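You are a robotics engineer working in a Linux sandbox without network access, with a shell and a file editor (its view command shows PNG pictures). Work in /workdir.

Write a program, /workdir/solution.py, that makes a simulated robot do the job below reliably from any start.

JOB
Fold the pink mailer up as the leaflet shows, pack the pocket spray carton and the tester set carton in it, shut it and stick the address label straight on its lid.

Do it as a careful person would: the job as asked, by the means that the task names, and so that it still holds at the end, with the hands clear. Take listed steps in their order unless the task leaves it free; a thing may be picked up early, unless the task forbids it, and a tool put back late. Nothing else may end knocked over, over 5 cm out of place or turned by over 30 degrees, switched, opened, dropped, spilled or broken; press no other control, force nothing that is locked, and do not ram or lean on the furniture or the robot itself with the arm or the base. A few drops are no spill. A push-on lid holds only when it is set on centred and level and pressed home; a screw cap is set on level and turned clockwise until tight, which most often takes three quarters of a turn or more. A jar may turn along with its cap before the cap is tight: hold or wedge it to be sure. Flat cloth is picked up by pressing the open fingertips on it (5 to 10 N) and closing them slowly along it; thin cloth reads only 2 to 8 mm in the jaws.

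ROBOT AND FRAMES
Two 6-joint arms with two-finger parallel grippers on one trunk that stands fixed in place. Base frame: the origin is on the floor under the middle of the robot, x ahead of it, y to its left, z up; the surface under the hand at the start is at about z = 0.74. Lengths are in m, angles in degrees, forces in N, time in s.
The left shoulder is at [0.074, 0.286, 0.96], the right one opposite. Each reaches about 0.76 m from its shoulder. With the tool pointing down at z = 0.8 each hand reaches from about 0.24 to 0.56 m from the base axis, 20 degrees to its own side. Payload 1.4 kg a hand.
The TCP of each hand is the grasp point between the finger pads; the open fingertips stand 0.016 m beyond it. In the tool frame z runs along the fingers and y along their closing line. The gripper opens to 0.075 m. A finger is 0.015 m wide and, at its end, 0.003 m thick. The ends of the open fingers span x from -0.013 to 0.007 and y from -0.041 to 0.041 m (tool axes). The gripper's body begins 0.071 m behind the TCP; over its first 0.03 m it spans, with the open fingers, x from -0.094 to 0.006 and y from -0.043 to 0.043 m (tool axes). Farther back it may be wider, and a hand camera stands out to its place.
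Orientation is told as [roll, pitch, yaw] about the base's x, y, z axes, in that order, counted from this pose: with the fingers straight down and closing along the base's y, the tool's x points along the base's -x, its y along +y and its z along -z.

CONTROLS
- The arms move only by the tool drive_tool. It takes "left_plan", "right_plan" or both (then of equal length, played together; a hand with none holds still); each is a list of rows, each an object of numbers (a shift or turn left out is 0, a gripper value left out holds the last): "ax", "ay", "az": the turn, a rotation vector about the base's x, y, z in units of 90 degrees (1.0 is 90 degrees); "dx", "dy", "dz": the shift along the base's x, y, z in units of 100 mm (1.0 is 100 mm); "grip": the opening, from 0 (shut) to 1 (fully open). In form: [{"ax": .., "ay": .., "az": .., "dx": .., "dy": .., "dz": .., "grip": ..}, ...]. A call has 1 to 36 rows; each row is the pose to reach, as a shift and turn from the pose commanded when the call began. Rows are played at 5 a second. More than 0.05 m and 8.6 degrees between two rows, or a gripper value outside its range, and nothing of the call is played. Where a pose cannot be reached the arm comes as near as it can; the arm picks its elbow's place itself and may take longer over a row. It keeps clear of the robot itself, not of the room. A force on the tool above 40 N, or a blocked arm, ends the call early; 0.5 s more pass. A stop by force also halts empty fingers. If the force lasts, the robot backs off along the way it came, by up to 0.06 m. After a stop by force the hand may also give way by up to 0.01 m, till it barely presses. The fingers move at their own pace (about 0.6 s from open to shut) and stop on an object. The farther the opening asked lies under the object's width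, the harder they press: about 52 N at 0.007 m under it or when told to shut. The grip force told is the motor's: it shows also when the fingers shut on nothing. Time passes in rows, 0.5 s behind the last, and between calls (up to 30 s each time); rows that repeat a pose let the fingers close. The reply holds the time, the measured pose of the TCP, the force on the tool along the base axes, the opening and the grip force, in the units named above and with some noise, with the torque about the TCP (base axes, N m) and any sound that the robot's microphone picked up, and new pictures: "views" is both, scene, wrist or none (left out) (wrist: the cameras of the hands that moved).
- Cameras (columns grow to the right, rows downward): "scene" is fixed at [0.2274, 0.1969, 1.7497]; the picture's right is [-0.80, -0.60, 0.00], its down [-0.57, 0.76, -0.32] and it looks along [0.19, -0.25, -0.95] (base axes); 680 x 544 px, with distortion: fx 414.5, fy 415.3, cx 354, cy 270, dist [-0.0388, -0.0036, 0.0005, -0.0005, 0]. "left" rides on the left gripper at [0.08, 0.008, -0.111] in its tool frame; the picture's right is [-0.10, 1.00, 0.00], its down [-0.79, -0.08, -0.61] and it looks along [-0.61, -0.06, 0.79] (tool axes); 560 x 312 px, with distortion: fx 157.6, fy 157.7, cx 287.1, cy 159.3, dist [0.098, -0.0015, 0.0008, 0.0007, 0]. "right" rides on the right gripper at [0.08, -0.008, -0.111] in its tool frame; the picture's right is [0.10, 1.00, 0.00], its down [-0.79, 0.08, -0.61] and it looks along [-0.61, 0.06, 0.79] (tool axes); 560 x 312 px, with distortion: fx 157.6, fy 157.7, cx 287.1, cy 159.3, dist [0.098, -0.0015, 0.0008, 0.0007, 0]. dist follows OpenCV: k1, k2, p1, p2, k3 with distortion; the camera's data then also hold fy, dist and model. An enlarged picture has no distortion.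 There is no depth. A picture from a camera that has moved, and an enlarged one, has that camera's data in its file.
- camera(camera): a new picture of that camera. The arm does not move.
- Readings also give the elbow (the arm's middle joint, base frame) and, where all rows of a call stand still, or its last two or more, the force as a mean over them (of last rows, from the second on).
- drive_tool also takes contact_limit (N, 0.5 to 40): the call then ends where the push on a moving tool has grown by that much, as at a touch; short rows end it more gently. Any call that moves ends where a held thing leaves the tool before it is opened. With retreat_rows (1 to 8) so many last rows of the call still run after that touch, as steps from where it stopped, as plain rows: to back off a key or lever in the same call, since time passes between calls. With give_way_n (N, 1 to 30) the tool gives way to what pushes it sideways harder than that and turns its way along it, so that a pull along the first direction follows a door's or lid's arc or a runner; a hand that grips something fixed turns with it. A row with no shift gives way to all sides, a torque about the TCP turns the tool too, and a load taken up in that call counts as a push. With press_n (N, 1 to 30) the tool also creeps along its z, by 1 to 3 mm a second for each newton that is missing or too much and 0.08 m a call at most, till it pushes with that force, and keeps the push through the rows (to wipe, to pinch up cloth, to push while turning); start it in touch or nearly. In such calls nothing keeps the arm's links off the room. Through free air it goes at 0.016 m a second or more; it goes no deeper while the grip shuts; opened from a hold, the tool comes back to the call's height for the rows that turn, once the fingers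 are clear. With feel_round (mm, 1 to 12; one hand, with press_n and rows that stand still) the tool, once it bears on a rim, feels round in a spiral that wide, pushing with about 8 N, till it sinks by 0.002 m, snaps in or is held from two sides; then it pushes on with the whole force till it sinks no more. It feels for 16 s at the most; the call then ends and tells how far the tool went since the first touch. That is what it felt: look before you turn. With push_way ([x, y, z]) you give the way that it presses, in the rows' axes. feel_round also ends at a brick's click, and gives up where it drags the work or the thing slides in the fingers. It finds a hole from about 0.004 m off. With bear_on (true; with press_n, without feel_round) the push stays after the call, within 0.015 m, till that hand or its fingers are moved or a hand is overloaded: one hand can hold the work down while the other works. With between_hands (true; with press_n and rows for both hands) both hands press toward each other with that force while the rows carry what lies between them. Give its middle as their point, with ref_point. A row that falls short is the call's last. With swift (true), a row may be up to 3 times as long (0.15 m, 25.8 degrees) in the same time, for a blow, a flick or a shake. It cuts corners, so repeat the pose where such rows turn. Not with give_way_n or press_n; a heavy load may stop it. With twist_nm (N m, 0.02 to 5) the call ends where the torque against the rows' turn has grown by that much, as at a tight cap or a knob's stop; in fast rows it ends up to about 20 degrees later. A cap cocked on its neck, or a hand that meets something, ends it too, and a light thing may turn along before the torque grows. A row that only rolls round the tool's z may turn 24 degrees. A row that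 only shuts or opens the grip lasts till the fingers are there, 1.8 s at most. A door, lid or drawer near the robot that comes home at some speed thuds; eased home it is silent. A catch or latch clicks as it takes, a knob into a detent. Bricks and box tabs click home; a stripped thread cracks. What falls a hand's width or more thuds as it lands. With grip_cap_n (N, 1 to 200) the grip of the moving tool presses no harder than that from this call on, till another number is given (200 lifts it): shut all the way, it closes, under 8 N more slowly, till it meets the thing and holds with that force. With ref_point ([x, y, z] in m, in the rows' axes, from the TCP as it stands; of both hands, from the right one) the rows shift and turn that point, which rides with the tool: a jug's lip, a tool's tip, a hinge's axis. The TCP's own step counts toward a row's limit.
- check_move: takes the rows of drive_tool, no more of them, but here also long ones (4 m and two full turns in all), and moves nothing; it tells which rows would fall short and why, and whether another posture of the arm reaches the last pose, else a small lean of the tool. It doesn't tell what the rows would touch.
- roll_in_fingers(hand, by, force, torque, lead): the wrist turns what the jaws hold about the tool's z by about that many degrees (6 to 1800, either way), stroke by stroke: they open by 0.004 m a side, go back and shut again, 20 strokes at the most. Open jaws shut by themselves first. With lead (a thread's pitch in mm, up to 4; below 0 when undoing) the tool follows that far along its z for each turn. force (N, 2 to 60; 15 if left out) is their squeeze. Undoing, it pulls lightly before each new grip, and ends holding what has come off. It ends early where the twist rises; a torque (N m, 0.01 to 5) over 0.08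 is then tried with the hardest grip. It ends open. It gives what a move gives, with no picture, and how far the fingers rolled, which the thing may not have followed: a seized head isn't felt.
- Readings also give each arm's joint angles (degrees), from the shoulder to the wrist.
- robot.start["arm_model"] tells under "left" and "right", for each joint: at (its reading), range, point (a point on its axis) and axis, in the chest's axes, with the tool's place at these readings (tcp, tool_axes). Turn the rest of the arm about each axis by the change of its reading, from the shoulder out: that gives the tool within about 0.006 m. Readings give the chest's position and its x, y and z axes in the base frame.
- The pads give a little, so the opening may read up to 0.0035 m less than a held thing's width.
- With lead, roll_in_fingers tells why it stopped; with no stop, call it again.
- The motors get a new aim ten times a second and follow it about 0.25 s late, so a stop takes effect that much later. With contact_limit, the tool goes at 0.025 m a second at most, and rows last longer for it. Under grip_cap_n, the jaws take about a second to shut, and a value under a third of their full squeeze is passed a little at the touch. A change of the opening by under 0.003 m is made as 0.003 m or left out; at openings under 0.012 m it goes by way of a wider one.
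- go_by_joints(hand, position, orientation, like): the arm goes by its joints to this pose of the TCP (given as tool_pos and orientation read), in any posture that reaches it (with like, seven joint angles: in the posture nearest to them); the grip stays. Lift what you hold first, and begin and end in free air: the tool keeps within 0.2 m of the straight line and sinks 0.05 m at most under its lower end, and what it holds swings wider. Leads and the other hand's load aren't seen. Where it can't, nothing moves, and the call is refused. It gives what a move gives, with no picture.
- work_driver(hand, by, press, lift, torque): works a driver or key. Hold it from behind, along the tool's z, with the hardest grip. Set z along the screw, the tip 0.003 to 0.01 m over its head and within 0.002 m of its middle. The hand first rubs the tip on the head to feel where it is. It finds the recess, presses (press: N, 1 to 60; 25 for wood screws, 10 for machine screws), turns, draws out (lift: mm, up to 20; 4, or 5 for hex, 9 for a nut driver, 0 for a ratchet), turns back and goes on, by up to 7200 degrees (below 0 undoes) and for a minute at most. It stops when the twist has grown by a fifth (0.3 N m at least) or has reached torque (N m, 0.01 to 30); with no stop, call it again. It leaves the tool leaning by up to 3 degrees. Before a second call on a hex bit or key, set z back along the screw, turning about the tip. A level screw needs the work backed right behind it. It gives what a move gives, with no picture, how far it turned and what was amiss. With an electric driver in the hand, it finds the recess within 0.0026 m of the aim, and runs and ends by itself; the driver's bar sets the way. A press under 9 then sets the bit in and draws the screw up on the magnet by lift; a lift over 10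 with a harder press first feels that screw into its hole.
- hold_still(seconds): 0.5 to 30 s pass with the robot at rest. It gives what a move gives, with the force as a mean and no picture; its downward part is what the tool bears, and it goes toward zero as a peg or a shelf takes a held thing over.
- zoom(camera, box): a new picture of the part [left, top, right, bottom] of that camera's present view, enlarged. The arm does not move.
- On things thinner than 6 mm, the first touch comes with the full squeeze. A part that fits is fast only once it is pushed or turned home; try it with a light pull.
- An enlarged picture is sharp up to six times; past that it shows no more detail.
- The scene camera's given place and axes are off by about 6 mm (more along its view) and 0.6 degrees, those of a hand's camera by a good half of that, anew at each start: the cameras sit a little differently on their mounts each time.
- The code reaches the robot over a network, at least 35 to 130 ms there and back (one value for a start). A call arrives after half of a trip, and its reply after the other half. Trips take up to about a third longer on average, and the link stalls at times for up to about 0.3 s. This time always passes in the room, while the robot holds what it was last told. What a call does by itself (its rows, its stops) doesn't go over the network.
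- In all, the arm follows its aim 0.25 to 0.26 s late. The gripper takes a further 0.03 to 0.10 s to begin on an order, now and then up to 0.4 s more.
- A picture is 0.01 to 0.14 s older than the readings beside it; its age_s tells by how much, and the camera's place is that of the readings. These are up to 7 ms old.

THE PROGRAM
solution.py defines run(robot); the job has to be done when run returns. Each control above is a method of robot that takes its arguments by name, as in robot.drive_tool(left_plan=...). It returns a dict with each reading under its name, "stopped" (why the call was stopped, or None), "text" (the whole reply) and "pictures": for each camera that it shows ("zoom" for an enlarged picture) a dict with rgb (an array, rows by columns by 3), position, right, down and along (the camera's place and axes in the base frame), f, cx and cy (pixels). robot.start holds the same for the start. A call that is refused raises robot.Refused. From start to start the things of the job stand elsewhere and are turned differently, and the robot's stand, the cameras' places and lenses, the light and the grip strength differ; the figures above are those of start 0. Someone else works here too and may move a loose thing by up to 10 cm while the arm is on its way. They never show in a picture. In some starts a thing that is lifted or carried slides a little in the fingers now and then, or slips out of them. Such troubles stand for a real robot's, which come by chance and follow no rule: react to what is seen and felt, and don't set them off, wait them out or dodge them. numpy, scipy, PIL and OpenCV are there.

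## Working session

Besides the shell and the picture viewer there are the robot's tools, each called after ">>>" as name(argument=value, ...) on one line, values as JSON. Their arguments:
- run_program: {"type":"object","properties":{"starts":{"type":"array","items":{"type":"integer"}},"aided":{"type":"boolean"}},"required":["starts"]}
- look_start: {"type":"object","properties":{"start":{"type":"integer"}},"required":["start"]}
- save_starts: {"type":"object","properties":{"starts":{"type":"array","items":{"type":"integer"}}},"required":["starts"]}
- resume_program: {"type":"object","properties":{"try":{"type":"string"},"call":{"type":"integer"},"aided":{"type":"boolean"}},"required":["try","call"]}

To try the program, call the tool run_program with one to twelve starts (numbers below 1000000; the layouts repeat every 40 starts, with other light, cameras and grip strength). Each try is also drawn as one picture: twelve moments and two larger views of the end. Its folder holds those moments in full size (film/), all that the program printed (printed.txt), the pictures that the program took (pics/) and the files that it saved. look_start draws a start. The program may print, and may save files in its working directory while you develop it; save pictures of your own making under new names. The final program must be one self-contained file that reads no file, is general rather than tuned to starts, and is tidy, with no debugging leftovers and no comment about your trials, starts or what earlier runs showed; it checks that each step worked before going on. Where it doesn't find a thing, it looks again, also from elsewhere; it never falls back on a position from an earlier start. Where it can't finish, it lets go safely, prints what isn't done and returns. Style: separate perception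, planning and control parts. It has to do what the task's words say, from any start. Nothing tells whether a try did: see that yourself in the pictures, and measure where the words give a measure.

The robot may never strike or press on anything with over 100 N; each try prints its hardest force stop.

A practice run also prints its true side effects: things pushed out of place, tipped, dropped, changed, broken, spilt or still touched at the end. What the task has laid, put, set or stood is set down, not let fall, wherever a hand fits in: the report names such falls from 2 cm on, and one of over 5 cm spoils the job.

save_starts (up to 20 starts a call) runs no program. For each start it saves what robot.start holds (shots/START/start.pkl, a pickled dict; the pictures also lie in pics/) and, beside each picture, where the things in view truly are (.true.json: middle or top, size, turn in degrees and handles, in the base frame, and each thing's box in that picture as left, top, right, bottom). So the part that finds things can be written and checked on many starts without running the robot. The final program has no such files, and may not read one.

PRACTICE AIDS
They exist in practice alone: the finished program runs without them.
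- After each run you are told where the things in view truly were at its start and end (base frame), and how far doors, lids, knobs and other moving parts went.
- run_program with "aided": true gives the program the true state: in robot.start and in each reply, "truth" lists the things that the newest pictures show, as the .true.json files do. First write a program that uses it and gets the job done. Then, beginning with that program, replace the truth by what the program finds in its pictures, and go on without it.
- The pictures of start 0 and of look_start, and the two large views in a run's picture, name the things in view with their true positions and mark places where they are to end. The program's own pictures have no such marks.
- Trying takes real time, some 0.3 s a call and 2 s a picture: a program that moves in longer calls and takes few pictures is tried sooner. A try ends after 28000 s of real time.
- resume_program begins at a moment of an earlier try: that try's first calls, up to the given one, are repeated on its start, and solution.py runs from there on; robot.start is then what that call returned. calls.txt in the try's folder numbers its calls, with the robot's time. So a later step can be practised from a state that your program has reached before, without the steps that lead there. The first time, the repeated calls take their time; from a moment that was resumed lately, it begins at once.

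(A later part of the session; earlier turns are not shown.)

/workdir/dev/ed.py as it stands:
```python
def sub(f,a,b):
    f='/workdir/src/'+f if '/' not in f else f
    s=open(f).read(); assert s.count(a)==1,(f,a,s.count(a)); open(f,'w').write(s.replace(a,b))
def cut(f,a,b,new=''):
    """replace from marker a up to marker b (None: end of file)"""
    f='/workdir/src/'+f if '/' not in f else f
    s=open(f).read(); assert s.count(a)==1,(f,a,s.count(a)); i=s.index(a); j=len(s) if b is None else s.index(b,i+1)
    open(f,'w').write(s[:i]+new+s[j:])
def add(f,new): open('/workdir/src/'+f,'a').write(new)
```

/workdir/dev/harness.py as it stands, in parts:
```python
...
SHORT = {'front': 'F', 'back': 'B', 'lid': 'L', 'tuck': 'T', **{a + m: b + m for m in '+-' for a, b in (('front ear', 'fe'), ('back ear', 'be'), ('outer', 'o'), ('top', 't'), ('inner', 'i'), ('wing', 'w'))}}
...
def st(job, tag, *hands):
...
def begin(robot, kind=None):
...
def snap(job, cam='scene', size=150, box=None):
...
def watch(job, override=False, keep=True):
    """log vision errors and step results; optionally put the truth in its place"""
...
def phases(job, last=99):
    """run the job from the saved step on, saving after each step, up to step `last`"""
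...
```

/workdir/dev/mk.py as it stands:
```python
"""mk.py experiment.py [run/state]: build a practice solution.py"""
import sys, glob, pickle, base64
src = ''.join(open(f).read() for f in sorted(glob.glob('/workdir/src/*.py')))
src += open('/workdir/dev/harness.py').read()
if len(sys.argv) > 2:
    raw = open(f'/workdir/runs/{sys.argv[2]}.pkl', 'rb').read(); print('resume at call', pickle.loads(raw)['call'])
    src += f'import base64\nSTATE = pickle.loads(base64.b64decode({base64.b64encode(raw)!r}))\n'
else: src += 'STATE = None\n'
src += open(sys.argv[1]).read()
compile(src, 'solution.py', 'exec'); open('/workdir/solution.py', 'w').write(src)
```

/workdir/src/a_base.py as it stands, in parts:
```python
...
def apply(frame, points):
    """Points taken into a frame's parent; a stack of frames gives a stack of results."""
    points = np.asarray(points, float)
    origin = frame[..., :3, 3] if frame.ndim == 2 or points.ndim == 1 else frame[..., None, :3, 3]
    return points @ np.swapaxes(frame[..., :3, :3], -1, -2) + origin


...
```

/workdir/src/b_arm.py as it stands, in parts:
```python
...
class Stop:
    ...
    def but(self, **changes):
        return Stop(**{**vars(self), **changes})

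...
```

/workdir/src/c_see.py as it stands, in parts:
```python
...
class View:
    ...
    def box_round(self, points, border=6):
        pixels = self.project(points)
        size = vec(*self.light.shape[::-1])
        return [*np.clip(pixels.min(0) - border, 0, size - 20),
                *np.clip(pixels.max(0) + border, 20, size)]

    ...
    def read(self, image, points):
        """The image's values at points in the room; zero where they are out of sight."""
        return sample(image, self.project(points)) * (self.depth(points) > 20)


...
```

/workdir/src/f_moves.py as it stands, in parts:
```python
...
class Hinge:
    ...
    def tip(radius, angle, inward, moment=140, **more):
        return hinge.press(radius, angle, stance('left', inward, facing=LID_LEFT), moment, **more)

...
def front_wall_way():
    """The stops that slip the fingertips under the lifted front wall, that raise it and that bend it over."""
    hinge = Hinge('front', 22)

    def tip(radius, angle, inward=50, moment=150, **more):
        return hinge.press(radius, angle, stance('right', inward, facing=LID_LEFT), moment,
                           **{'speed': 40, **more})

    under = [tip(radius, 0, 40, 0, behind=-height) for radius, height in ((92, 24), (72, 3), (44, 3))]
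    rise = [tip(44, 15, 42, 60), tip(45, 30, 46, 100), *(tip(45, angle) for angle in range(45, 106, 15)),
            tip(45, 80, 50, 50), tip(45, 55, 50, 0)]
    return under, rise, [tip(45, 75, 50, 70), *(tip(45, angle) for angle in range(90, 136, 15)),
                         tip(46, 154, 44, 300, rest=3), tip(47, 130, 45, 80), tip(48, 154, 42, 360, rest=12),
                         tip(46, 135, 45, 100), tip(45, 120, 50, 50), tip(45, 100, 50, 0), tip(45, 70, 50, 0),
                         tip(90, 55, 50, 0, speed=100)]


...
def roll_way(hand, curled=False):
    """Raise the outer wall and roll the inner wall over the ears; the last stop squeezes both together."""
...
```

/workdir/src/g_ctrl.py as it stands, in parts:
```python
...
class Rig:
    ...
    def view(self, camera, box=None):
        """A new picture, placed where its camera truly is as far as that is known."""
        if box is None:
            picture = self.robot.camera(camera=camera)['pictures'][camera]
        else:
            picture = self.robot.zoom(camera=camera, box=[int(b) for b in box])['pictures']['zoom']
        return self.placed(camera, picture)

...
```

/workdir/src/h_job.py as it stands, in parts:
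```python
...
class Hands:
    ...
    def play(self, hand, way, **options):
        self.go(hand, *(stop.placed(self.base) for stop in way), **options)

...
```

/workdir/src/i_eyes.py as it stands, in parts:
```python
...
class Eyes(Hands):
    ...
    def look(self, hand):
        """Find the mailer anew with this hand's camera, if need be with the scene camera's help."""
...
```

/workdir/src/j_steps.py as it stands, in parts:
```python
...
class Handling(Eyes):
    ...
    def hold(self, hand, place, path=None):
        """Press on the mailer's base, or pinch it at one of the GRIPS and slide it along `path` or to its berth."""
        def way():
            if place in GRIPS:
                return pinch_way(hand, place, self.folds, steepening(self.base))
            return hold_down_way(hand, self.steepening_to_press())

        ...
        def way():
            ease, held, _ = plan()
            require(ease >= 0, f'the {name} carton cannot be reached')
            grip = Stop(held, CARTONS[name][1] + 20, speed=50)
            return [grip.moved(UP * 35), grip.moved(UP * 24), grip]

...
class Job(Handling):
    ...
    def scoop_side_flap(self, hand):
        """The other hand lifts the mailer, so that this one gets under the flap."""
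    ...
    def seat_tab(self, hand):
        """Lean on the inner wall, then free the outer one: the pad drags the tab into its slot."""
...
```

>>> resume_program(try="190_start98", call=195, aided=true)

```text
start 98: the program ran to its end; ended at 447 s after 52 calls; force stops 0; side effects: order box is still touched; picture: runs/196_start98/film.png
truly, at the start (base frame, m): pink mailer middle [0.431, 0.048, 0.741], turned -116.0 degrees; pocket spray carton middle [0.38, 0.272, 0.749], turned -138.0 degrees; pink mailer inside top [0.434, 0.047, 0.742], turned -116.0 degrees; tester set carton middle [0.62, 0.22, 0.748], turned 113.0 degrees; address label middle [0.298, -0.241, 0.815], turned -87.0 degrees; pink mailer right front ear middle [0.313, -0.012, 0.741], turned to -0.0 degrees (shut 90.0, open 0.0); pink mailer left front ear middle [0.407, 0.179, 0.741], turned to -0.0 degrees (shut 90.0, open 0.0); pink mailer right inner wall middle [0.351, -0.113, 0.741], turned to -0.0 degrees (shut 90.0, open 0.0); pink mailer right wall top middle [0.365, -0.085, 0.741], turned to -0.0 degrees (shut 90.0, open 0.0); pink mailer right outer wall middle [0.379, -0.056, 0.741], turned to -0.0 degrees (shut 90.0, open 0.0); pink mailer front wall middle [0.359, 0.084, 0.741], turned to 0.0 degrees (shut 90.0, open 0.0); label feeder middle [0.341, -0.239, 0.777], turned -87.0 degrees; pink mailer left outer wall middle [0.482, 0.153, 0.741], turned to -0.0 degrees (shut 90.0, open 0.0); pink mailer left wall top middle [0.497, 0.182, 0.741], turned to -0.0 degrees (shut 90.0, open 0.0); pink mailer left inner wall middle [0.511, 0.21, 0.741], turned to -0.0 degrees (shut 90.0, open 0.0); pink mailer right back ear middle [0.454, -0.082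, 0.741], turned to 0.0 degrees (shut 90.0, open 0.0)
truly, at the end (base frame, m): pink mailer middle [0.48, -0.028, 0.741], turned 7.0 degrees; pocket spray carton middle [0.38, 0.272, 0.749], turned -138.0 degrees; pink mailer inside top [0.48, -0.024, 0.742], turned 7.0 degrees; tester set carton middle [0.261, 0.167, 0.748], turned 91.0 degrees; address label middle [0.298, -0.241, 0.815], turned -87.0 degrees; pink mailer back wall middle [0.473, 0.03, 0.77], turned to 76.7 degrees (shut 90.0, open 0.0); pink mailer front wall middle [0.487, -0.082, 0.77], turned to 83.7 degrees (shut 90.0, open 0.0); pink mailer left back ear middle [0.368, 0.017, 0.768], turned to -0.7 degrees (shut 90.0, open 0.0); pink mailer lid middle [0.472, 0.045, 0.847], turned to 3.9 degrees (shut 90.0, open 0.0); pink mailer left outer wall middle [0.364, -0.041, 0.741], turned to 0.0 degrees (shut 90.0, open 0.0); pink mailer right front ear middle [0.592, -0.07, 0.769], turned to -1.2 degrees (shut 90.0, open 0.0); pink mailer left front ear middle [0.381, -0.095, 0.769], turned to -1.2 degrees (shut 90.0, open 0.0); pink mailer right back ear middle [0.579, 0.042, 0.768], turned to -0.7 degrees (shut 90.0, open 0.0); pink mailer right outer wall middle [0.596, -0.014, 0.741], turned to 0.0 degrees (shut 90.0, open 0.0); pink mailer left lid wing middle [0.374, 0.033, 0.848], turned to -0.0 degrees (shut 90.0, open 0.0); pink mailer left wall top middle [0.333, -0.045, 0.741], turned to 0.1 degrees (shut 90.0, open 0.0)
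truly, parts that move: pink mailer right front ear turns from 90 (shut) to 0 (open) degrees: -0 at the start, -9.4 to 0.1 on the way, -1.2 at the end; pink mailer left front ear turns from 90 (shut) to 0 (open) degrees: -0 at the start, -9.4 to 0.7 on the way, -1.2 at the end; pink mailer right inner wall turns from 90 (shut) to 0 (open) degrees: -0 at the start, -0 to 0.6 on the way, 0.3 at the end; pink mailer right wall top turns from 90 (shut) to 0 (open) degrees: -0 at the start, -0.5 to 1.3 on the way, -0.3 at the end; pink mailer right outer wall turns from 90 (shut) to 0 (open) degrees: -0 at the start, -0.1 to 0.9 on the way, 0 at the end; pink mailer front wall turns from 90 (shut) to 0 (open) degrees: 0 at the start, 0 to 140.7 on the way, 83.7 at the end; pink mailer left outer wall turns from 90 (shut) to 0 (open) degrees: -0 at the start, -0 to 0.3 on the way, 0 at the end; pink mailer left wall top turns from 90 (shut) to 0 (open) degrees: -0 at the start, -0 to 0.2 on the way, 0.1 at the end
b4: r[23 -29 31] lag[-1 7 4] F[0 4 -2] g0 l[-11 32 13] lag[-4 4 -10] F[-1 1 -17] g0 box[-9 7 0]y3 B=77 F=117
b5: r[23 -17 24] lag[-1 6 1] F[0 5 -6] g0 l[-11 32 13] lag[-4 4 -10] F[-1 1 -17] g0 box[-9 7 0]y3 F=139 fe+=-5 fe-=-5
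b7: r[22 -16 23] lag[0 6 2] F[0 5 -7] g0 l[-11 32 13] lag[-4 4 -10] F[-1 1 -17] g0 box[-9 7 0]y3 F=141 fe+=-9 fe-=-9
end: box[-9 7 0]y3 F=84 fe+=-1 fe-=-1
```

View /workdir/runs/196_start98/snaps.png

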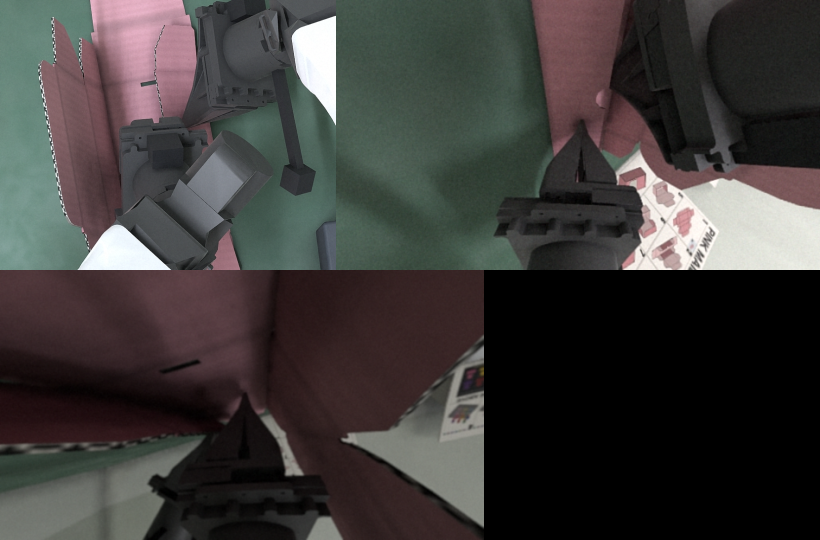

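```bash
cd /workdir && cat > dev/x4.py <<'EOF'
def run(robot):
    job = begin(robot); watch(job); OPT['verbose'] = True
    hand = 'right'
    job.hold('left', 'lid'); job.look(hand); job.rig.heard = ''
    *roll, squeeze = roll_way(hand)
    job.scoop_side_flap(hand)
    def now(tag):
        for c in ('left', 'right'): job.rig.robot.camera(camera=c)
        print(tag, ' '.join(f'{SHORT[k]}={KNOWN[k]:.1f}' for k in ('front', 'back', 'front ear+', 'outer+', 'top+', 'inner+')), 'click' in job.rig.heard)
    job.play(hand, roll); now('roll')
    for k in range(2): job.rig.robot.hold_still(seconds=4); now('wait')
    for k in range(3):
        job.play(hand, [roll[-2].but(rest=0), roll[-3].but(rest=0), roll[-2].but(rest=0), roll[-1]]); now('pump')
    job.play(hand, [squeeze]); now('sq')
    job.seat_tab(hand); now('seat')
EOF
python dev/mk.py dev/x4.py 190_start98/s8
```

```text
resume at call 315
```

>>> resume_program(try="190_start98", call=315, aided=true)

```text
start 98: the program ran to its end; ended at 652 s after 41 calls; force stops 0; side effects: order box lid is still touched; order box flap is still touched; picture: runs/197_start98/film.png
truly, at the start (base frame, m): pink mailer middle [0.431, 0.048, 0.741], turned -116.0 degrees; pocket spray carton middle [0.38, 0.272, 0.749], turned -138.0 degrees; pink mailer inside top [0.434, 0.047, 0.742], turned -116.0 degrees; tester set carton middle [0.62, 0.22, 0.748], turned 113.0 degrees; address label middle [0.298, -0.241, 0.815], turned -87.0 degrees; pink mailer right front ear middle [0.313, -0.012, 0.741], turned to -0.0 degrees (shut 90.0, open 0.0); pink mailer left front ear middle [0.407, 0.179, 0.741], turned to -0.0 degrees (shut 90.0, open 0.0); pink mailer right inner wall middle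 [0.351, -0.113, 0.741], turned to -0.0 degrees (shut 90.0, open 0.0); pink mailer right wall top middle [0.365, -0.085, 0.741], turned to -0.0 degrees (shut 90.0, open 0.0); pink mailer right outer wall middle [0.379, -0.056, 0.741], turned to -0.0 degrees (shut 90.0, open 0.0); pink mailer front wall middle [0.359, 0.084, 0.741], turned to 0.0 degrees (shut 90.0, open 0.0); label feeder middle [0.341, -0.239, 0.777], turned -87.0 degrees; pink mailer left outer wall middle [0.482, 0.153, 0.741], turned to -0.0 degrees (shut 90.0, open 0.0); pink mailer left wall top middle [0.497, 0.182, 0.741], turned to -0.0 degrees (shut 90.0, open 0.0); pink mailer left inner wall middle [0.511, 0.21, 0.741], turned to -0.0 degrees (shut 90.0, open 0.0); pink mailer right back ear middle [0.454, -0.082, 0.741], turned to 0.0 degrees (shut 90.0, open 0.0)
truly, at the end (base frame, m): pink mailer middle [0.435, 0.092, 0.741], turned -88.0 degrees; pocket spray carton middle [0.29, 0.306, 0.749], turned -178.0 degrees; pink mailer inside top [0.439, 0.092, 0.742], turned -88.0 degrees; tester set carton middle [0.261, 0.167, 0.748], turned 91.0 degrees; address label middle [0.298, -0.241, 0.815], turned -87.0 degrees; pink mailer left lid wing middle [0.481, 0.192, 0.85], turned to -0.0 degrees (shut 90.0, open 0.0); pink mailer right inner wall middle [0.439, -0.006, 0.804], turned to 67.0 degrees (shut 90.0, open 0.0); pink mailer right front ear middle [0.405, 0.003, 0.772], turned to 81.2 degrees (shut 90.0, open 0.0); pink mailer tuck flap middle [0.479, 0.093, 0.925], turned to 0.5 degrees (shut 90.0, open 0.0); pink mailer lid middle [0.485, 0.094, 0.85], turned to 6.5 degrees (shut 90.0, open 0.0); pink mailer right wall top middle [0.44, -0.032, 0.79], turned to 38.0 degrees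 (shut 90.0, open 0.0); pink mailer right outer wall middle [0.439, -0.014, 0.764], turned to 51.3 degrees (shut 90.0, open 0.0); pink mailer right lid wing middle [0.489, -0.005, 0.85], turned to 0.2 degrees (shut 90.0, open 0.0); pink mailer right back ear middle [0.468, 0.007, 0.77], turned to 84.9 degrees (shut 90.0, open 0.0); pink mailer front wall middle [0.379, 0.09, 0.77], turned to 81.4 degrees (shut 90.0, open 0.0); pink mailer left back ear middle [0.483, 0.2, 0.769], turned to -0.6 degrees (shut 90.0, open 0.0)
truly, parts that move: pink mailer right front ear turns from 90 (shut) to 0 (open) degrees: -0 at the start, -0 to 89.6 on the way, 81.2 at the end; pink mailer left front ear turns from 90 (shut) to 0 (open) degrees: -0 at the start, -0 to -0 on the way, -0 at the end; pink mailer right inner wall turns from 90 (shut) to 0 (open) degrees: -0 at the start, -0 to 115.1 on the way, 67 at the end; pink mailer right wall top turns from 90 (shut) to 0 (open) degrees: -0 at the start, -0.3 to 67.3 on the way, 38 at the end; pink mailer right outer wall turns from 90 (shut) to 0 (open) degrees: -0 at the start, -0 to 90.1 on the way, 51.3 at the end; pink mailer front wall turns from 90 (shut) to 0 (open) degrees: 0 at the start, 0 to 81.4 on the way, 81.4 at the end; pink mailer left outer wall turns from 90 (shut) to 0 (open) degrees: -0 at the start, -0 to -0 on the way, -0 at the end; pink mailer left wall top turns from 90 (shut) to 0 (open) degrees: -0 at the start, -0 to -0 on the way, -0 at the end
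roll F=81.3 B=88.8 fe+=89.3 o+=89.0 t+=67.3 i+=97.9 False
wait F=81.3 B=88.8 fe+=89.3 o+=89.0 t+=67.3 i+=97.9 False
wait F=81.3 B=88.8 fe+=89.3 o+=89.0 t+=67.3 i+=97.9 False
pump F=81.3 B=88.8 fe+=89.3 o+=89.2 t+=62.5 i+=103.5 False
pump F=81.3 B=88.7 fe+=89.3 o+=89.2 t+=62.8 i+=104.3 False
pump F=81.3 B=88.6 fe+=89.3 o+=89.2 t+=61.4 i+=105.1 False
sq F=81.4 B=88.6 fe+=89.6 o+=90.1 t+=64.9 i+=115.0 False
seat F=81.4 B=88.5 fe+=81.2 o+=51.3 t+=38.0 i+=67.0 False
```

```bash
cd /workdir && grep -H "^raise_front_wall" runs/18*/log.txt runs/19*/log.txt | grep "F=8[378]" | sed 's/log.txt.*m</ /' | cut -c1-120; python - <<'EOF'
exec(open('/workdir/dev/ed.py').read())
sub('f_moves.py','tip(48, 154, 42, 360, rest=12)','tip(48, 154, 42, 500, rest=12)')
EOF
cat > dev/x4.py <<'EOF'
def run(robot):
    job = begin(robot); watch(job); OPT['verbose'] = True
    phases(job, 10)
EOF
python dev/mk.py dev/x4.py 190_start98/s4
```

```text
runs/183_start82/ -1,0,-0 F88/87> B=77 F=87 fe+=-11 fe-=-11
runs/183_start87/ 0,0,1 F84/88> B=76 F=88 fe+=-13 fe-=-13
runs/186_start80/ -1,0,0 F84/87> B=77 F=87 fe+=-10 fe-=-10
runs/190_start98/ -0,0,0 fe+-13/-1 F84/83> B=77 F=83
resume at call 195
```

>>> resume_program(try="190_start98", call=195, aided=true)

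```text
start 98: the program ran to its end; ended at 676 s after 161 calls; force stops 0; side effects: order box lid is still touched; order box flap is still touched; picture: runs/198_start98/film.png
truly, at the start (base frame, m): pink mailer middle [0.431, 0.048, 0.741], turned -116.0 degrees; pocket spray carton middle [0.38, 0.272, 0.749], turned -138.0 degrees; pink mailer inside top [0.434, 0.047, 0.742], turned -116.0 degrees; tester set carton middle [0.62, 0.22, 0.748], turned 113.0 degrees; address label middle [0.298, -0.241, 0.815], turned -87.0 degrees; pink mailer right front ear middle [0.313, -0.012, 0.741], turned to -0.0 degrees (shut 90.0, open 0.0); pink mailer left front ear middle [0.407, 0.179, 0.741], turned to -0.0 degrees (shut 90.0, open 0.0); pink mailer right inner wall middle [0.351, -0.113, 0.741], turned to -0.0 degrees (shut 90.0, open 0.0); pink mailer right wall top middle [0.365, -0.085, 0.741], turned to -0.0 degrees (shut 90.0, open 0.0); pink mailer right outer wall middle [0.379, -0.056, 0.741], turned to -0.0 degrees (shut 90.0, open 0.0); pink mailer front wall middle [0.359, 0.084, 0.741], turned to 0.0 degrees (shut 90.0, open 0.0); label feeder middle [0.341, -0.239, 0.777], turned -87.0 degrees; pink mailer left outer wall middle [0.482, 0.153, 0.741], turned to -0.0 degrees (shut 90.0, open 0.0); pink mailer left wall top middle [0.497, 0.182, 0.741], turned to -0.0 degrees (shut 90.0, open 0.0); pink mailer left inner wall middle [0.511, 0.21, 0.741], turned to -0.0 degrees (shut 90.0, open 0.0); pink mailer right back ear middle [0.454, -0.082, 0.741], turned to 0.0 degrees (shut 90.0, open 0.0)
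truly, at the end (base frame, m): pink mailer middle [0.443, 0.091, 0.741], turned -88.0 degrees; pocket spray carton middle [0.288, 0.305, 0.749], turned -178.0 degrees; pink mailer inside top [0.447, 0.092, 0.743], turned -88.0 degrees; tester set carton middle [0.261, 0.167, 0.748], turned 91.0 degrees; address label middle [0.298, -0.241, 0.815], turned -87.0 degrees; pink mailer left lid wing middle [0.488, 0.192, 0.85], turned to -0.0 degrees (shut 90.0, open 0.0); pink mailer tuck flap middle [0.486, 0.093, 0.925], turned to 0.4 degrees (shut 90.0, open 0.0); pink mailer lid middle [0.492, 0.093, 0.85], turned to 5.8 degrees (shut 90.0, open 0.0); pink mailer left back ear middle [0.491, 0.2, 0.769], turned to -0.6 degrees (shut 90.0, open 0.0); pink mailer back wall middle [0.495, 0.094, 0.771], turned to 88.7 degrees (shut 90.0, open 0.0); pink mailer right lid wing middle [0.496, -0.005, 0.85], turned to 0.2 degrees (shut 90.0, open 0.0); pink mailer left front ear middle [0.386, 0.196, 0.769], turned to -0.9 degrees (shut 90.0, open 0.0); pink mailer front wall middle [0.391, 0.089, 0.77], turned to 88.3 degrees (shut 90.0, open 0.0); pink mailer left outer wall middle [0.438, 0.208, 0.741], turned to 0.3 degrees (shut 90.0, open 0.0); pink mailer right wall top middle [0.447, 0.007, 0.8], turned to 93.6 degrees (shut 90.0, open 0.0); pink mailer left wall top middle [0.437, 0.24, 0.742], turned to 0.1 degrees (shut 90.0, open 0.0)
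truly, parts that move: pink mailer right front ear turns from 90 (shut) to 0 (open) degrees: -0 at the start, -12.3 to 142.2 on the way, 89.4 at the end; pink mailer left front ear turns from 90 (shut) to 0 (open) degrees: -0 at the start, -12.3 to 0.6 on the way, -0.9 at the end; pink mailer right inner wall turns from 90 (shut) to 0 (open) degrees: -0 at the start, -0 to 111.3 on the way, 85.7 at the end; pink mailer right wall top turns from 90 (shut) to 0 (open) degrees: -0 at the start, -0.3 to 93.6 on the way, 93.6 at the end; pink mailer right outer wall turns from 90 (shut) to 0 (open) degrees: -0 at the start, -0 to 89.9 on the way, 89.5 at the end; pink mailer front wall turns from 90 (shut) to 0 (open) degrees: 0 at the start, 0 to 142.1 on the way, 88.3 at the end; pink mailer left outer wall turns from 90 (shut) to 0 (open) degrees: -0 at the start, -0 to 0.6 on the way, 0.3 at the end; pink mailer left wall top turns from 90 (shut) to 0 (open) degrees: -0 at the start, -0 to 0.1 on the way, 0.1 at the end
raise_front_wall l<1,1,-0> r<-2,-3,1> m<-0,-1,-1 fe+-13/-1 F84/85> B=77 F=85
[s5 238]
put_aside spray te<5,3,-0> sp<1,-5,-0> MOVED sp<1,-4,-0> sp<2,-5,0> 
bring l front(435,75,-90) l<1,2,-0 fe+-13/-1> F=89
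[s6 283]
fold_ears r r<-0,-0,-0> m<-0,-1,-0 fe+80/84> l<-0,-2,-1> r<0,-0,-0> m<-0,-1,-0 be+90/86> m<-0,-1,-0 fe+85/84> B=88 be+=86 F=85 fe+=84 L=6
[s7 324]
fold_ears r 
[s8 324]
roll_side_wall r r<-0,-1,-0> m<2,0,0 fe+81/89 o+90/90> be+=89 fe+=89 i+=101 o+=90 t+=79
[s9 346]
lock_side_wall r r<2,-0,0> !(heard: click) F=88 i+=86 t+=94
[s10 356]
```

```bash
cd /workdir && cat src/i_eyes.py
```

```text
# ============================================================== control: looking

FINGERTIP_BOX = (200, 100, 380, 200)
HIGH_LOOKS = [(170, 0, 10, 0), (70, 15, 10, -60)]
CLOSE_LOOKS = [(50, 0, 10, 0), (50, 45, 10, 0), (60, 15, 25, 20), (60, 10, 0, -70), (110, 10, 5, 0)]
SEARCH_SPOTS = [(270, 330, 0), (380, 300, 6), (330, 100, 0), (500, 280, 12), (480, 60, 12)]


class Eyes(Hands):
    """Looking for things, and finding out how far the robot is from what it reads."""

    def __init__(self, robot):
        super().__init__(robot)
        self.survey = Survey(self.rig)
        self.overviews = [self.rig.placed(*entry) for entry in robot.start['pictures'].items()]

    def look_from(self, hand, spot, height, inward, forward, yaw):
        rotation = lean(hand, inward, forward, yaw)
        tool = tip_at(spot + UP * height - rotation[:, 2] * (1, 1, 0) * 40, rotation)
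        self.travel(hand, Stop(within_reach(hand, tool), FULL_GAP))
        return self.rig.view(hand)

    def roam(self, hands):
        """Pictures from all over the table, taken as they are asked for."""
        for x, y, forward in SEARCH_SPOTS:
            for hand in hands:
                view = self.look_from(hand, vec(x, SIDE[hand] * y, TABLE), 200, 0, forward, 0)
                self.park(hand)
                yield [view]

    def find(self, shape, yaws, views, hands, height=TABLE, least=0.5):
        """Search the whole table in these pictures, then with the hands' cameras until the thing is there."""
        for views in chain([views] * bool(views), self.roam(hands)):
            rough, score = search(views, shape, yaws, height=height)
            if score > least:
                return refine(views, shape, rough)[0]
        raise Failure(f'the {shape.colour} thing is nowhere to be seen')

    def overview(self):
        """The scene camera's picture with both hands out of the way."""
        self.park(*HANDS)
        self.overviews.append(self.rig.view('scene'))
        return self.overviews[-1]

    def find_blank(self):
        self.base = self.find(MAILER, range(0, 360, 6), [self.overview()], HANDS)

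    def calibrate(self, looks):
        """Picture the flat blank from the scene camera and from several poses of each hand."""
        survey, rough = self.survey, looks is HIGH_LOOKS
        self.find_blank()
        survey.blank_lies_at(self.base)
        rim = MAILER.points('outline', self.base, {})
        survey.add_picture(self.rig.view('scene', self.overviews[-1].box_round(rim)), True)
        for hand in HANDS:
            used = 0
            for k, look in enumerate(looks):
                view = self.look_from(hand, apply(survey.blank, (0, 20, 0)), *look)
                used += survey.add_picture(view, rough)
                if rough:
                    self.overviews.append(view)
                elif k % 3 == 0:
                    survey.add_fingertips(self.rig.view(hand, FINGERTIP_BOX))
                survey.settle()
            self.park(hand)
            require(used >= len(looks) / 2, f'the {hand} camera does not make out the blank')
        self.base, after = survey.blank, locate([self.overview()], MAILER, survey.blank)
        if after and apart(after[0], self.base) > 8:
            survey.forget_placing()
            raise Failure('the blank was moved')

    def find_thing(self, name, views):
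        if name == 'label':
            self.places[name] = self.find(SHAPES[name], range(-180, 0, 9), views, ['right'], TABLE + FEEDER[2], 0.72)
        else:
            self.places[name] = self.find(SHAPES[name], range(0, 180, 9), views, ['left'])

    def find_things(self):
        for view in self.overviews:
            self.rig.place_again(view)
        for name in SHAPES:
            self.find_thing(name, self.overviews)
        self.look_at('label')
        self.table = Table(self.overviews, self.obstacles() + mailer_blocks(self.base, {}))

    def loose_folds(self):
        """The creases that may have sprung a little, with the degrees by which they may be off."""
        if self.folds.get('inner-', 0) > 80:
            return {'lid': 3, **{name: 6 for name in ('tuck', 'wing+', 'wing-') if name in self.folds}}
        walls = FRONT_EARS_SPRUNG if self.folds.get('inner+', 0) > 80 else WALLS_UP
        return {name: 3 for name in walls if name in self.folds}

    def view_of(self, hand, point, *lean_of_hand):
        self.let_go(hand)
        self.travel(hand, Stop(plan_look(self.room(hand), point, *lean_of_hand), FULL_GAP))
        return self.rig.view(hand)

    def mailer_view(self, camera, height=20):
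        middle, crosswise = self.base[:3, 3] + UP * height, abs(self.base[0, 0])
        if camera == 'left' and crosswise > 0.7 and 'right' not in self.holds:
            return self.view_of(camera, middle + (-110, -40, 0), 5)
        if camera in HANDS:
            return self.view_of(camera, middle + (-55 * crosswise, SIDE[camera] * 50, 0), 35)
        surroundings = apply(self.base, np.c_[arc((0, 0), 250, 0, 330, 12), np.zeros(12)])
        return self.rig.view('scene', self.overview().box_round(surroundings))

    def spot_mailer(self, views):
        found = locate(views, MAILER, self.base, self.folds, self.loose_folds())
        if found:
            self.base, self.folds = found
        return bool(found)

    def look(self, hand):
        """Find the mailer anew with this hand's camera, if need be with the scene camera's help."""
        if not self.spot_mailer([self.mailer_view(hand)]):
            self.park(hand)
            views = [self.rig.view('scene'), self.look_from(hand, self.base[:3, 3], 300, 20, 12, 0)]
            require(self.spot_mailer(views) and self.spot_mailer([self.mailer_view(hand)]),
                    'the mailer is not where it was')
        return MAILER, self.base, self.folds

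    def measure(self, cameras, creases, angles, height):
        views = [self.mailer_view(camera, height) for camera in cameras]
        fit = fit_fold(views, self.base, self.folds, self.loose_folds(), creases, angles)
        require(agreement(views, MAILER, *fit) > 0.5, 'the mailer is not where it was')
        self.base, self.folds = fit

    @contextmanager
    def folding(self, cameras, creases, aim, angles, height=20):
        """Whether the moves inside go well or not, the creases that they bend are measured afterwards."""
        try:
            yield
        except Failure:
            self.stand_clear()
        self.folds = {**self.folds, **dict.fromkeys(creases, aim)}
        self.measure(cameras, creases, angles, height)

    def look_at(self, name):
        """Find a carton or the label anew from close by; search the table if it is gone."""
        hand, shape = 'right' if name == 'label' else 'left', SHAPES[name]
        for attempt in range(4):
            place = self.places[name]
            view = self.view_of(hand, place[:3, 3], 10 * attempt)
            view.clear &= 1 - view.cover([apply(panel_frames(self.base, self.folds)['front'], PANELS['front'].outline)])
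            found = locate([view], shape, place)
            if found:
                self.places[name] = found[0]
                if apart(found[0], place) < 40:
                    return shape, found[0], {}
            else:
                self.find_thing(name, [self.overview()] * (attempt % 2 == 0))
        raise Failure(f'the {name} cannot be made out')

    def check_cartons(self):
        """Look again at those of the waiting cartons that seem to have been moved."""
        waiting = [name for name in CARTONS if name in self.places]
        views = [self.rig.view('scene')] if waiting else []
        for name in waiting:
            if agreement(views, SHAPES[name], self.places[name]) < -0.2:
                self.look_at(name)
                self.park('left')

    def look_at_hovering_label(self):
        """The level shift that puts the far edge of the label in the jaws over its place on the lid."""
        shape, meant = SHAPES['label'], self.base @ LABEL_HOVERING
        view = self.rig.view('scene', self.overviews[-1].box_round(apply(self.base, BASE_CORNERS * 1.4 + UP * WALL)))
        found, agreed = refine_with_height(view, shape, meant, 20, 1.5)
        view.clear &= 1 - view.cover([apply(found, shape.faces['top'].outline * 1.2)])
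        base = refine([view], MAILER, self.base, self.folds)[0]
        return (apply(base @ LABEL_HOVERING, FAR_EDGE) - apply(found, FAR_EDGE)) * (1, 1, 0) * (agreed > 12)

    def look_at_lid(self):
        """Find the label that lies on the shut mailer, and the mailer under it."""
        for inward in (0, 25):
            meant = self.base @ LABEL_SPOT
            views = [self.view_of('right', meant[:3, 3], inward)]
            found = locate(views, SHAPES['label'], meant)
            if found:
                bases = self.base, found[0] @ inverse(LABEL_SPOT)
                self.base = max((refine(views, MAILER, base, self.folds) for base in bases),
                                key=lambda fit: fit[2])[0]
                return SHAPES['label'], found[0], {}
        raise Failure('the label is not seen on the lid')

    def approach(self, hand, sight, way_of, seen=None):
        """Go to the start of a way that is given in a thing's axes, and give the rest of it.

        `sight` looks at the thing, unless it was just `seen`, and again if it seems moved on arrival."""
        before = None
        for _ in range(4):
            shape, place, folds = seen or sight()
            way = way_of()
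            self.travel(hand, way[0].placed(place))
            view = self.rig.view(hand)
            if (before is not None and apart(before, place) < 6) or not was_moved([view], shape, place, folds):
                if shape is not MAILER:
                    closer, agreed = refine_with_height(view, shape, place, 14, 4)
                    place = closer if agreed > 40 else place
                return [stop.placed(place) for stop in way[1:]]
            before, seen = place, None
        raise Failure('a thing does not lie still')

    def approach_mailer(self, hand, way_of, looked=False):
        seen = (MAILER, self.base, self.folds) if looked else None
        return self.approach(hand, lambda: self.look(hand), way_of, seen)
```

```bash
cd /workdir && python - <<'EOF'
exec(open('/workdir/dev/ed.py').read())
sub('f_moves.py','tip(48, 154, 42, 500, rest=12)','tip(48, 154, 42, 620, rest=12)')
EOF
cat > dev/x4.py <<'EOF'
def run(robot):
    job = begin(robot); watch(job); OPT['verbose'] = True
    g = job.play
    def play(hand, way, **k):
        if len(way) == 13 and hand == 'right':
            g(hand, way[:8]); st(job, 'bend', 'right'); way = way[8:]
        g(hand, way, **k)
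    job.play = play
    phases(job, 5)
EOF
python dev/mk.py dev/x4.py 183_start87/s4
```

```text
resume at call 161
```

>>> resume_program(try="183_start87", call=161, aided=true)

```text
start 87: the program ran to its end; ended at 467 s after 46 calls; force stops 0; side effects: none; picture: runs/199_start87/film.png
truly, at the start (base frame, m): pink mailer middle [0.374, 0.027, 0.741], turned -110.0 degrees; pocket spray carton middle [0.369, 0.295, 0.749], turned -34.0 degrees; pink mailer inside top [0.378, 0.025, 0.742], turned -110.0 degrees; tester set carton middle [0.517, 0.297, 0.748], turned -145.0 degrees; address label middle [0.433, -0.366, 0.815], turned -95.0 degrees; pink mailer right outer wall middle [0.335, -0.083, 0.741], turned to -0.0 degrees (shut 90.0, open 0.0); pink mailer right wall top middle [0.324, -0.114, 0.741], turned to -0.0 degrees (shut 90.0, open 0.0); pink mailer right inner wall middle [0.314, -0.143, 0.741], turned to -0.0 degrees (shut 90.0, open 0.0); pink mailer right front ear middle [0.264, -0.047, 0.741], turned to -0.0 degrees (shut 90.0, open 0.0); pink mailer left inner wall middle [0.434, 0.196, 0.741], turned to -0.0 degrees (shut 90.0, open 0.0); pink mailer right back ear middle [0.413, -0.1, 0.741], turned to 0.0 degrees (shut 90.0, open 0.0); pink mailer left wall top middle [0.424, 0.167, 0.741], turned to -0.0 degrees (shut 90.0, open 0.0); pink mailer left front ear middle [0.335, 0.153, 0.741], turned to -0.0 degrees (shut 90.0, open 0.0); pink mailer left outer wall middle [0.413, 0.136, 0.741], turned to -0.0 degrees (shut 90.0, open 0.0); pink mailer front wall middle [0.298, 0.053, 0.741], turned to 0.0 degrees (shut 90.0, open 0.0); pink mailer back wall middle [0.45, 0.0, 0.741], turned to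 -0.0 degrees (shut 90.0, open 0.0)
truly, at the end (base frame, m): pink mailer middle [0.433, -0.049, 0.741], turned 2.0 degrees; pocket spray carton middle [0.369, 0.295, 0.749], turned -34.0 degrees; pink mailer inside top [0.433, -0.045, 0.742], turned 2.0 degrees; tester set carton middle [0.584, 0.336, 0.748], turned 179.0 degrees; address label middle [0.433, -0.366, 0.815], turned -95.0 degrees; pink mailer left front ear middle [0.333, -0.115, 0.77], turned to -40.2 degrees (shut 90.0, open 0.0); pink mailer front wall middle [0.434, -0.097, 0.77], turned to 95.4 degrees (shut 90.0, open 0.0); pink mailer left outer wall middle [0.316, -0.052, 0.741], turned to 0.0 degrees (shut 90.0, open 0.0); pink mailer left wall top middle [0.284, -0.053, 0.741], turned to -0.0 degrees (shut 90.0, open 0.0); pink mailer left lid wing middle [0.332, 0.022, 0.848], turned to -0.0 degrees (shut 90.0, open 0.0); pink mailer left inner wall middle [0.253, -0.054, 0.741], turned to 0.0 degrees (shut 90.0, open 0.0); pink mailer right front ear middle [0.536, -0.109, 0.77], turned to -40.2 degrees (shut 90.0, open 0.0); pink mailer left back ear middle [0.324, 0.006, 0.768], turned to -1.1 degrees (shut 90.0, open 0.0); pink mailer lid middle [0.43, 0.024, 0.847], turned to 5.0 degrees (shut 90.0, open 0.0); pink mailer back wall middle [0.431, 0.009, 0.77], turned to 75.9 degrees (shut 90.0, open 0.0); pink mailer tuck flap middle [0.43, 0.036, 0.922], turned to 0.4 degrees (shut 90.0, open 0.0)
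truly, parts that move: pink mailer right outer wall turns from 90 (shut) to 0 (open) degrees: -0 at the start, -0 to 1.1 on the way, 0.1 at the end; pink mailer right wall top turns from 90 (shut) to 0 (open) degrees: -0 at the start, -0 to 0.9 on the way, 0.6 at the end; pink mailer right inner wall turns from 90 (shut) to 0 (open) degrees: -0 at the start, -0.1 to -0 on the way, -0 at the end; pink mailer right front ear turns from 90 (shut) to 0 (open) degrees: -0 at the start, -73.6 to 0.2 on the way, -40.2 at the end; pink mailer left inner wall turns from 90 (shut) to 0 (open) degrees: -0 at the start, -0 to -0 on the way, 0 at the end; pink mailer right back ear turns from 90 (shut) to 0 (open) degrees: 0 at the start, -3.7 to 0.2 on the way, -1.1 at the end; pink mailer left wall top turns from 90 (shut) to 0 (open) degrees: -0 at the start, -0 to -0 on the way, -0 at the end; pink mailer left front ear turns from 90 (shut) to 0 (open) degrees: -0 at the start, -73.6 to 1.1 on the way, -40.2 at the end
bend: r[25 -23 24] lag[-3 13 2] F[-1 9 -13] g0 box[-9 -2 0]y1 B=76 F=160 fe+=-74 fe-=-74
raise_front_wall l<1,-0,-0> r<-4,3,0> m<-1,-0,0 fe--7/-40 F91/95> F=95 fe+=-40 fe-=-40
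[s5 207]
```

```bash
cd /workdir && python - <<'EOF'
exec(open('/workdir/dev/ed.py').read())
sub('f_moves.py','tip(48, 154, 42, 620, rest=12)','tip(48, 154, 42, 460, rest=12)')
EOF
cat > dev/x4.py <<'EOF'
def run(robot):
    job = begin(robot); watch(job); OPT['verbose'] = True
    phases(job, 15); snap(job)
EOF
python dev/mk.py dev/x4.py 199_start87/s5; grep -n "FRONT_EARS_SPRUNG\|WALLS_UP =" src/*.py | head
```

```text
resume at call 207
src/f_places.py:5:FRONT_EARS_SPRUNG = {'front ear+': -15, 'front ear-': -15}
src/f_places.py:6:WALLS_UP = {'front': 88, 'back': 82, **FRONT_EARS_SPRUNG}
src/i_eyes.py:92:        walls = FRONT_EARS_SPRUNG if self.folds.get('inner+', 0) > 80 else WALLS_UP
src/j_steps.py:267:            self.folds.update(FRONT_EARS_SPRUNG)
```

>>> resume_program(try="199_start87", call=207, aided=true)

```text
start 87: the program ran to its end; ended at 773 s after 167 calls; force stops 0; side effects: order box front is still touched; picture: runs/200_start87/film.png
truly, at the start (base frame, m): pink mailer middle [0.374, 0.027, 0.741], turned -110.0 degrees; pocket spray carton middle [0.369, 0.295, 0.749], turned -34.0 degrees; pink mailer inside top [0.378, 0.025, 0.742], turned -110.0 degrees; tester set carton middle [0.517, 0.297, 0.748], turned -145.0 degrees; address label middle [0.433, -0.366, 0.815], turned -95.0 degrees; pink mailer right outer wall middle [0.335, -0.083, 0.741], turned to -0.0 degrees (shut 90.0, open 0.0); pink mailer right wall top middle [0.324, -0.114, 0.741], turned to -0.0 degrees (shut 90.0, open 0.0); pink mailer right inner wall middle [0.314, -0.143, 0.741], turned to -0.0 degrees (shut 90.0, open 0.0); pink mailer right front ear middle [0.264, -0.047, 0.741], turned to -0.0 degrees (shut 90.0,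 open 0.0); pink mailer left inner wall middle [0.434, 0.196, 0.741], turned to -0.0 degrees (shut 90.0, open 0.0); pink mailer right back ear middle [0.413, -0.1, 0.741], turned to 0.0 degrees (shut 90.0, open 0.0); pink mailer left wall top middle [0.424, 0.167, 0.741], turned to -0.0 degrees (shut 90.0, open 0.0); pink mailer left front ear middle [0.335, 0.153, 0.741], turned to -0.0 degrees (shut 90.0, open 0.0); pink mailer left outer wall middle [0.413, 0.136, 0.741], turned to -0.0 degrees (shut 90.0, open 0.0); pink mailer front wall middle [0.298, 0.053, 0.741], turned to 0.0 degrees (shut 90.0, open 0.0); pink mailer back wall middle [0.45, 0.0, 0.741], turned to -0.0 degrees (shut 90.0, open 0.0)
truly, at the end (base frame, m): pink mailer middle [0.411, -0.021, 0.741], turned -90.0 degrees; pocket spray carton middle [0.434, 0.309, 0.749], turned -31.0 degrees; pink mailer inside top [0.415, -0.021, 0.742], turned -90.0 degrees; tester set carton middle [0.584, 0.336, 0.748], turned 179.0 degrees; address label middle [0.433, -0.366, 0.815], turned -95.0 degrees; pink mailer right front ear middle [0.339, -0.114, 0.769], turned to -66.2 degrees (shut 90.0, open 0.0); pink mailer front wall middle [0.36, -0.021, 0.77], turned to 89.2 degrees (shut 90.0, open 0.0); pink mailer right inner wall middle [0.411, -0.103, 0.772], turned to 93.9 degrees (shut 90.0, open 0.0); pink mailer right wall top middle [0.411, -0.106, 0.8], turned to 85.4 degrees (shut 90.0, open 0.0); pink mailer right outer wall middle [0.411, -0.109, 0.771], turned to 89.5 degrees (shut 90.0, open 0.0); pink mailer back wall middle [0.463, -0.022, 0.771], turned to 89.2 degrees (shut 90.0, open 0.0); pink mailer right lid wing middle [0.459, -0.12, 0.85], turned to 0.2 degrees (shut 90.0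, open 0.0); pink mailer lid middle [0.459, -0.022, 0.85], turned to 5.4 degrees (shut 90.0, open 0.0); pink mailer left inner wall middle [0.412, 0.06, 0.772], turned to 94.4 degrees (shut 90.0, open 0.0); pink mailer left wall top middle [0.412, 0.063, 0.8], turned to 84.9 degrees (shut 90.0, open 0.0); pink mailer left outer wall middle [0.412, 0.066, 0.771], turned to 89.5 degrees (shut 90.0, open 0.0)
truly, parts that move: pink mailer right outer wall turns from 90 (shut) to 0 (open) degrees: -0 at the start, -0 to 90.4 on the way, 89.5 at the end; pink mailer right wall top turns from 90 (shut) to 0 (open) degrees: -0 at the start, -0 to 89.5 on the way, 85.4 at the end; pink mailer right inner wall turns from 90 (shut) to 0 (open) degrees: -0 at the start, -0.1 to 109.9 on the way, 93.9 at the end; pink mailer right front ear turns from 90 (shut) to 0 (open) degrees: -0 at the start, -121.2 to -0 on the way, -66.2 at the end; pink mailer left inner wall turns from 90 (shut) to 0 (open) degrees: -0 at the start, -0 to 111.6 on the way, 94.4 at the end; pink mailer right back ear turns from 90 (shut) to 0 (open) degrees: 0 at the start, -1.2 to 146.8 on the way, 89.4 at the end; pink mailer left wall top turns from 90 (shut) to 0 (open) degrees: -0 at the start, -0 to 96.8 on the way, 84.9 at the end; pink mailer left front ear turns from 90 (shut) to 0 (open) degrees: -0 at the start, -73.6 to 1.1 on the way, -39.8 at the end
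bring l front(360,45,-74) l<0,-2,-0 fe-0/-40> F=90
[s6 222]
fold_ears r r<-5,-6,1 fe-0/-40> m<-5,-7,1 fe+95/-71 fe-1/-40 F98/84> l<-3,-3,-0 fe+95/-71 fe-1/-40 F98/85> r<-4,-4,0 B78/88 fe+95/-71 fe-1/-40 F98/85> m<-4,-5,0 fe+95/-71 fe--0/-40 F96/85 be+90/87> m<-3,-5,0 fe+90/-71 fe--0/-40 F96/85> B=88 be+=87 F=85 fe+=-71
[s7 263]
fold_ears r 
[s8 263]
roll_side_wall r r<-2,-5,0 fe+90/-71 fe--0/-40 F96/85> !(heard: click) m<-0,-4,-0 fe+86/-66 fe--1/-40 F96/87 o+90/90> be+=89 F=87 fe+=-66 i+=94 L=7 o+=90 t+=85
[s9 285]
lock_side_wall r 
[s10 287]
put_aside spray sp<-5,-1,1> sp<-6,-0,1> 
bring r front(405,-15,-90) r<-2,-6,1 fe+90/-66 fe--0/-40> F=89
[s11 318]
fold_ears l l<-1,-2,0 fe+90/-66 fe--2/-40> m<-1,-2,0 fe+90/-66 fe-85/-40> l<-1,-2,0 fe+90/-66 fe-85/-40> m<-2,-2,0 fe+90/-66 fe-85/-40 be-90/85> m<-1,-2,0 fe+90/-66 fe-85/-40> be-=85
[s12 348]
fold_ears l 
[s13 348]
roll_side_wall l l<-1,-2,0 fe+90/-66 fe-85/-40> !(heard: click) m<-3,-1,0 fe+90/-66 fe-85/-40 o-90/90> B=89 be-=89 i-=94 o-=90 t-=85
[s14 371]
lock_side_wall l 
[s15 373]
```

```bash
cd /workdir && cat > dev/x4.py <<'EOF'
def run(robot):
    job = begin(robot); watch(job); OPT['verbose'] = True
    hand = 'right'
    def now(tag):
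        for c in ('left', 'right'): job.rig.robot.camera(camera=c)
        print(tag, ' '.join(f'{SHORT[k]}={KNOWN[k]:.1f}' for k in ('front', 'back', 'front ear+', 'back ear+', 'outer+', 'top+', 'inner+')), 'click' in job.rig.heard)
    job.hold('left', 'lid'); job.look(hand); job.rig.heard = ''; now('start')
    *roll, squeeze = roll_way(hand)
    job.scoop_side_flap(hand); now('scoop')
    for k in range(7):
        job.play(hand, [roll[k]]); now(k)
        if k == 4:
            v = job.rig.view('right')
            snap(job, 'right', box=v.box_round(apply(job.base, [(84 + a, b, c) for a in (-22, 12) for b in (-66, -20) for c in (0, 66)])))
            v = job.rig.view('left')
            snap(job, 'left', box=v.box_round(apply(job.base, [(84 + a, b, c) for a in (-22, 12) for b in (-66, 0) for c in (0, 66)])))
    job.play(hand, roll[7:]); now('roll')
EOF
python dev/mk.py dev/x4.py 190_start98/s8
```

```text
resume at call 315
```

>>> resume_program(try="190_start98", call=315, aided=true)

```text
start 98: the program ran to its end; ended at 632 s after 45 calls; force stops 0; side effects: order box lid is still touched; order box flap is still touched; order box right inner is still touched; picture: runs/201_start98/film.png
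truly, at the start (base frame, m): pink mailer middle [0.431, 0.048, 0.741], turned -116.0 degrees; pocket spray carton middle [0.38, 0.272, 0.749], turned -138.0 degrees; pink mailer inside top [0.434, 0.047, 0.742], turned -116.0 degrees; tester set carton middle [0.62, 0.22, 0.748], turned 113.0 degrees; address label middle [0.298, -0.241, 0.815], turned -87.0 degrees; pink mailer right front ear middle [0.313, -0.012, 0.741], turned to -0.0 degrees (shut 90.0, open 0.0); pink mailer left front ear middle [0.407, 0.179, 0.741], turned to -0.0 degrees (shut 90.0, open 0.0); pink mailer right inner wall middle [0.351, -0.113, 0.741], turned to -0.0 degrees (shut 90.0, open 0.0); pink mailer right wall top middle [0.365, -0.085, 0.741], turned to -0.0 degrees (shut 90.0, open 0.0); pink mailer right outer wall middle [0.379, -0.056, 0.741], turned to -0.0 degrees (shut 90.0, open 0.0); pink mailer front wall middle [0.359, 0.084, 0.741], turned to 0.0 degrees (shut 90.0, open 0.0); label feeder middle [0.341, -0.239, 0.777], turned -87.0 degrees; pink mailer left outer wall middle [0.482, 0.153, 0.741], turned to -0.0 degrees (shut 90.0, open 0.0); pink mailer left wall top middle [0.497, 0.182, 0.741], turned to -0.0 degrees (shut 90.0, open 0.0); pink mailer left inner wall middle [0.511, 0.21, 0.741], turned to -0.0 degrees (shut 90.0, open 0.0); pink mailer right back ear middle [0.454, -0.082, 0.741], turned to 0.0 degrees (shut 90.0, open 0.0)
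truly, at the end (base frame, m): pink mailer middle [0.437, 0.095, 0.741], turned -88.0 degrees; pocket spray carton middle [0.29, 0.306, 0.749], turned -178.0 degrees; pink mailer inside top [0.441, 0.095, 0.742], turned -88.0 degrees; tester set carton middle [0.261, 0.167, 0.748], turned 91.0 degrees; address label middle [0.298, -0.241, 0.815], turned -87.0 degrees; pink mailer right front ear middle [0.407, 0.009, 0.772], turned to 89.3 degrees (shut 90.0, open 0.0); pink mailer right inner wall middle [0.44, 0.02, 0.774], turned to 96.2 degrees (shut 90.0, open 0.0); pink mailer right outer wall middle [0.44, 0.007, 0.771], turned to 89.3 degrees (shut 90.0, open 0.0); pink mailer right wall top middle [0.44, 0.01, 0.801], turned to 68.7 degrees (shut 90.0, open 0.0); pink mailer right back ear middle [0.47, 0.012, 0.77], turned to 89.4 degrees (shut 90.0, open 0.0); pink mailer left lid wing middle [0.482, 0.195, 0.85], turned to -0.0 degrees (shut 90.0, open 0.0); pink mailer tuck flap middle [0.48, 0.096, 0.925], turned to 0.5 degrees (shut 90.0, open 0.0); pink mailer lid middle [0.486, 0.097, 0.85], turned to 6.3 degrees (shut 90.0, open 0.0); pink mailer front wall middle [0.381, 0.093, 0.77], turned to 81.5 degrees (shut 90.0, open 0.0); pink mailer right lid wing middle [0.49, -0.002, 0.85], turned to 0.2 degrees (shut 90.0, open 0.0); pink mailer back wall middle [0.489, 0.097, 0.771], turned to 88.2 degrees (shut 90.0, open 0.0)
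truly, parts that move: pink mailer right front ear turns from 90 (shut) to 0 (open) degrees: -0 at the start, -0 to 90.2 on the way, 89.3 at the end; pink mailer left front ear turns from 90 (shut) to 0 (open) degrees: -0 at the start, -0 to -0 on the way, -0 at the end; pink mailer right inner wall turns from 90 (shut) to 0 (open) degrees: -0 at the start, -0 to 96.2 on the way, 96.2 at the end; pink mailer right wall top turns from 90 (shut) to 0 (open) degrees: -0 at the start, -0.3 to 68.7 on the way, 68.7 at the end; pink mailer right outer wall turns from 90 (shut) to 0 (open) degrees: -0 at the start, -0 to 90.4 on the way, 89.3 at the end; pink mailer front wall turns from 90 (shut) to 0 (open) degrees: 0 at the start, 0 to 81.5 on the way, 81.5 at the end; pink mailer left outer wall turns from 90 (shut) to 0 (open) degrees: -0 at the start, -0 to -0 on the way, -0 at the end; pink mailer left wall top turns from 90 (shut) to 0 (open) degrees: -0 at the start, -0 to -0 on the way, -0 at the end
start F=82.6 B=88.7 fe+=81.1 be+=84.5 o+=0.5 t+=-0.3 i+=0.2 False
scoop F=82.6 B=88.8 fe+=81.1 be+=84.5 o+=36.3 t+=6.7 i+=5.9 False
0 F=82.6 B=88.2 fe+=81.1 be+=85.3 o+=51.3 t+=6.5 i+=5.7 False
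1 F=82.6 B=88.2 fe+=82.9 be+=86.6 o+=61.6 t+=6.2 i+=5.5 False
2 F=82.6 B=88.2 fe+=85.6 be+=87.8 o+=73.6 t+=5.8 i+=5.1 False
3 F=82.6 B=88.2 fe+=88.3 be+=89.0 o+=84.9 t+=5.7 i+=5.0 False
4 F=80.3 B=88.2 fe+=90.1 be+=90.0 o+=90.4 t+=11.5 i+=9.3 False
5 F=80.3 B=88.2 fe+=90.2 be+=90.1 o+=90.4 t+=36.3 i+=13.4 False
6 F=80.6 B=88.2 fe+=90.1 be+=90.0 o+=90.4 t+=64.6 i+=22.6 False
roll F=81.5 B=88.2 fe+=89.3 be+=89.4 o+=89.3 t+=68.7 i+=96.2 False
```

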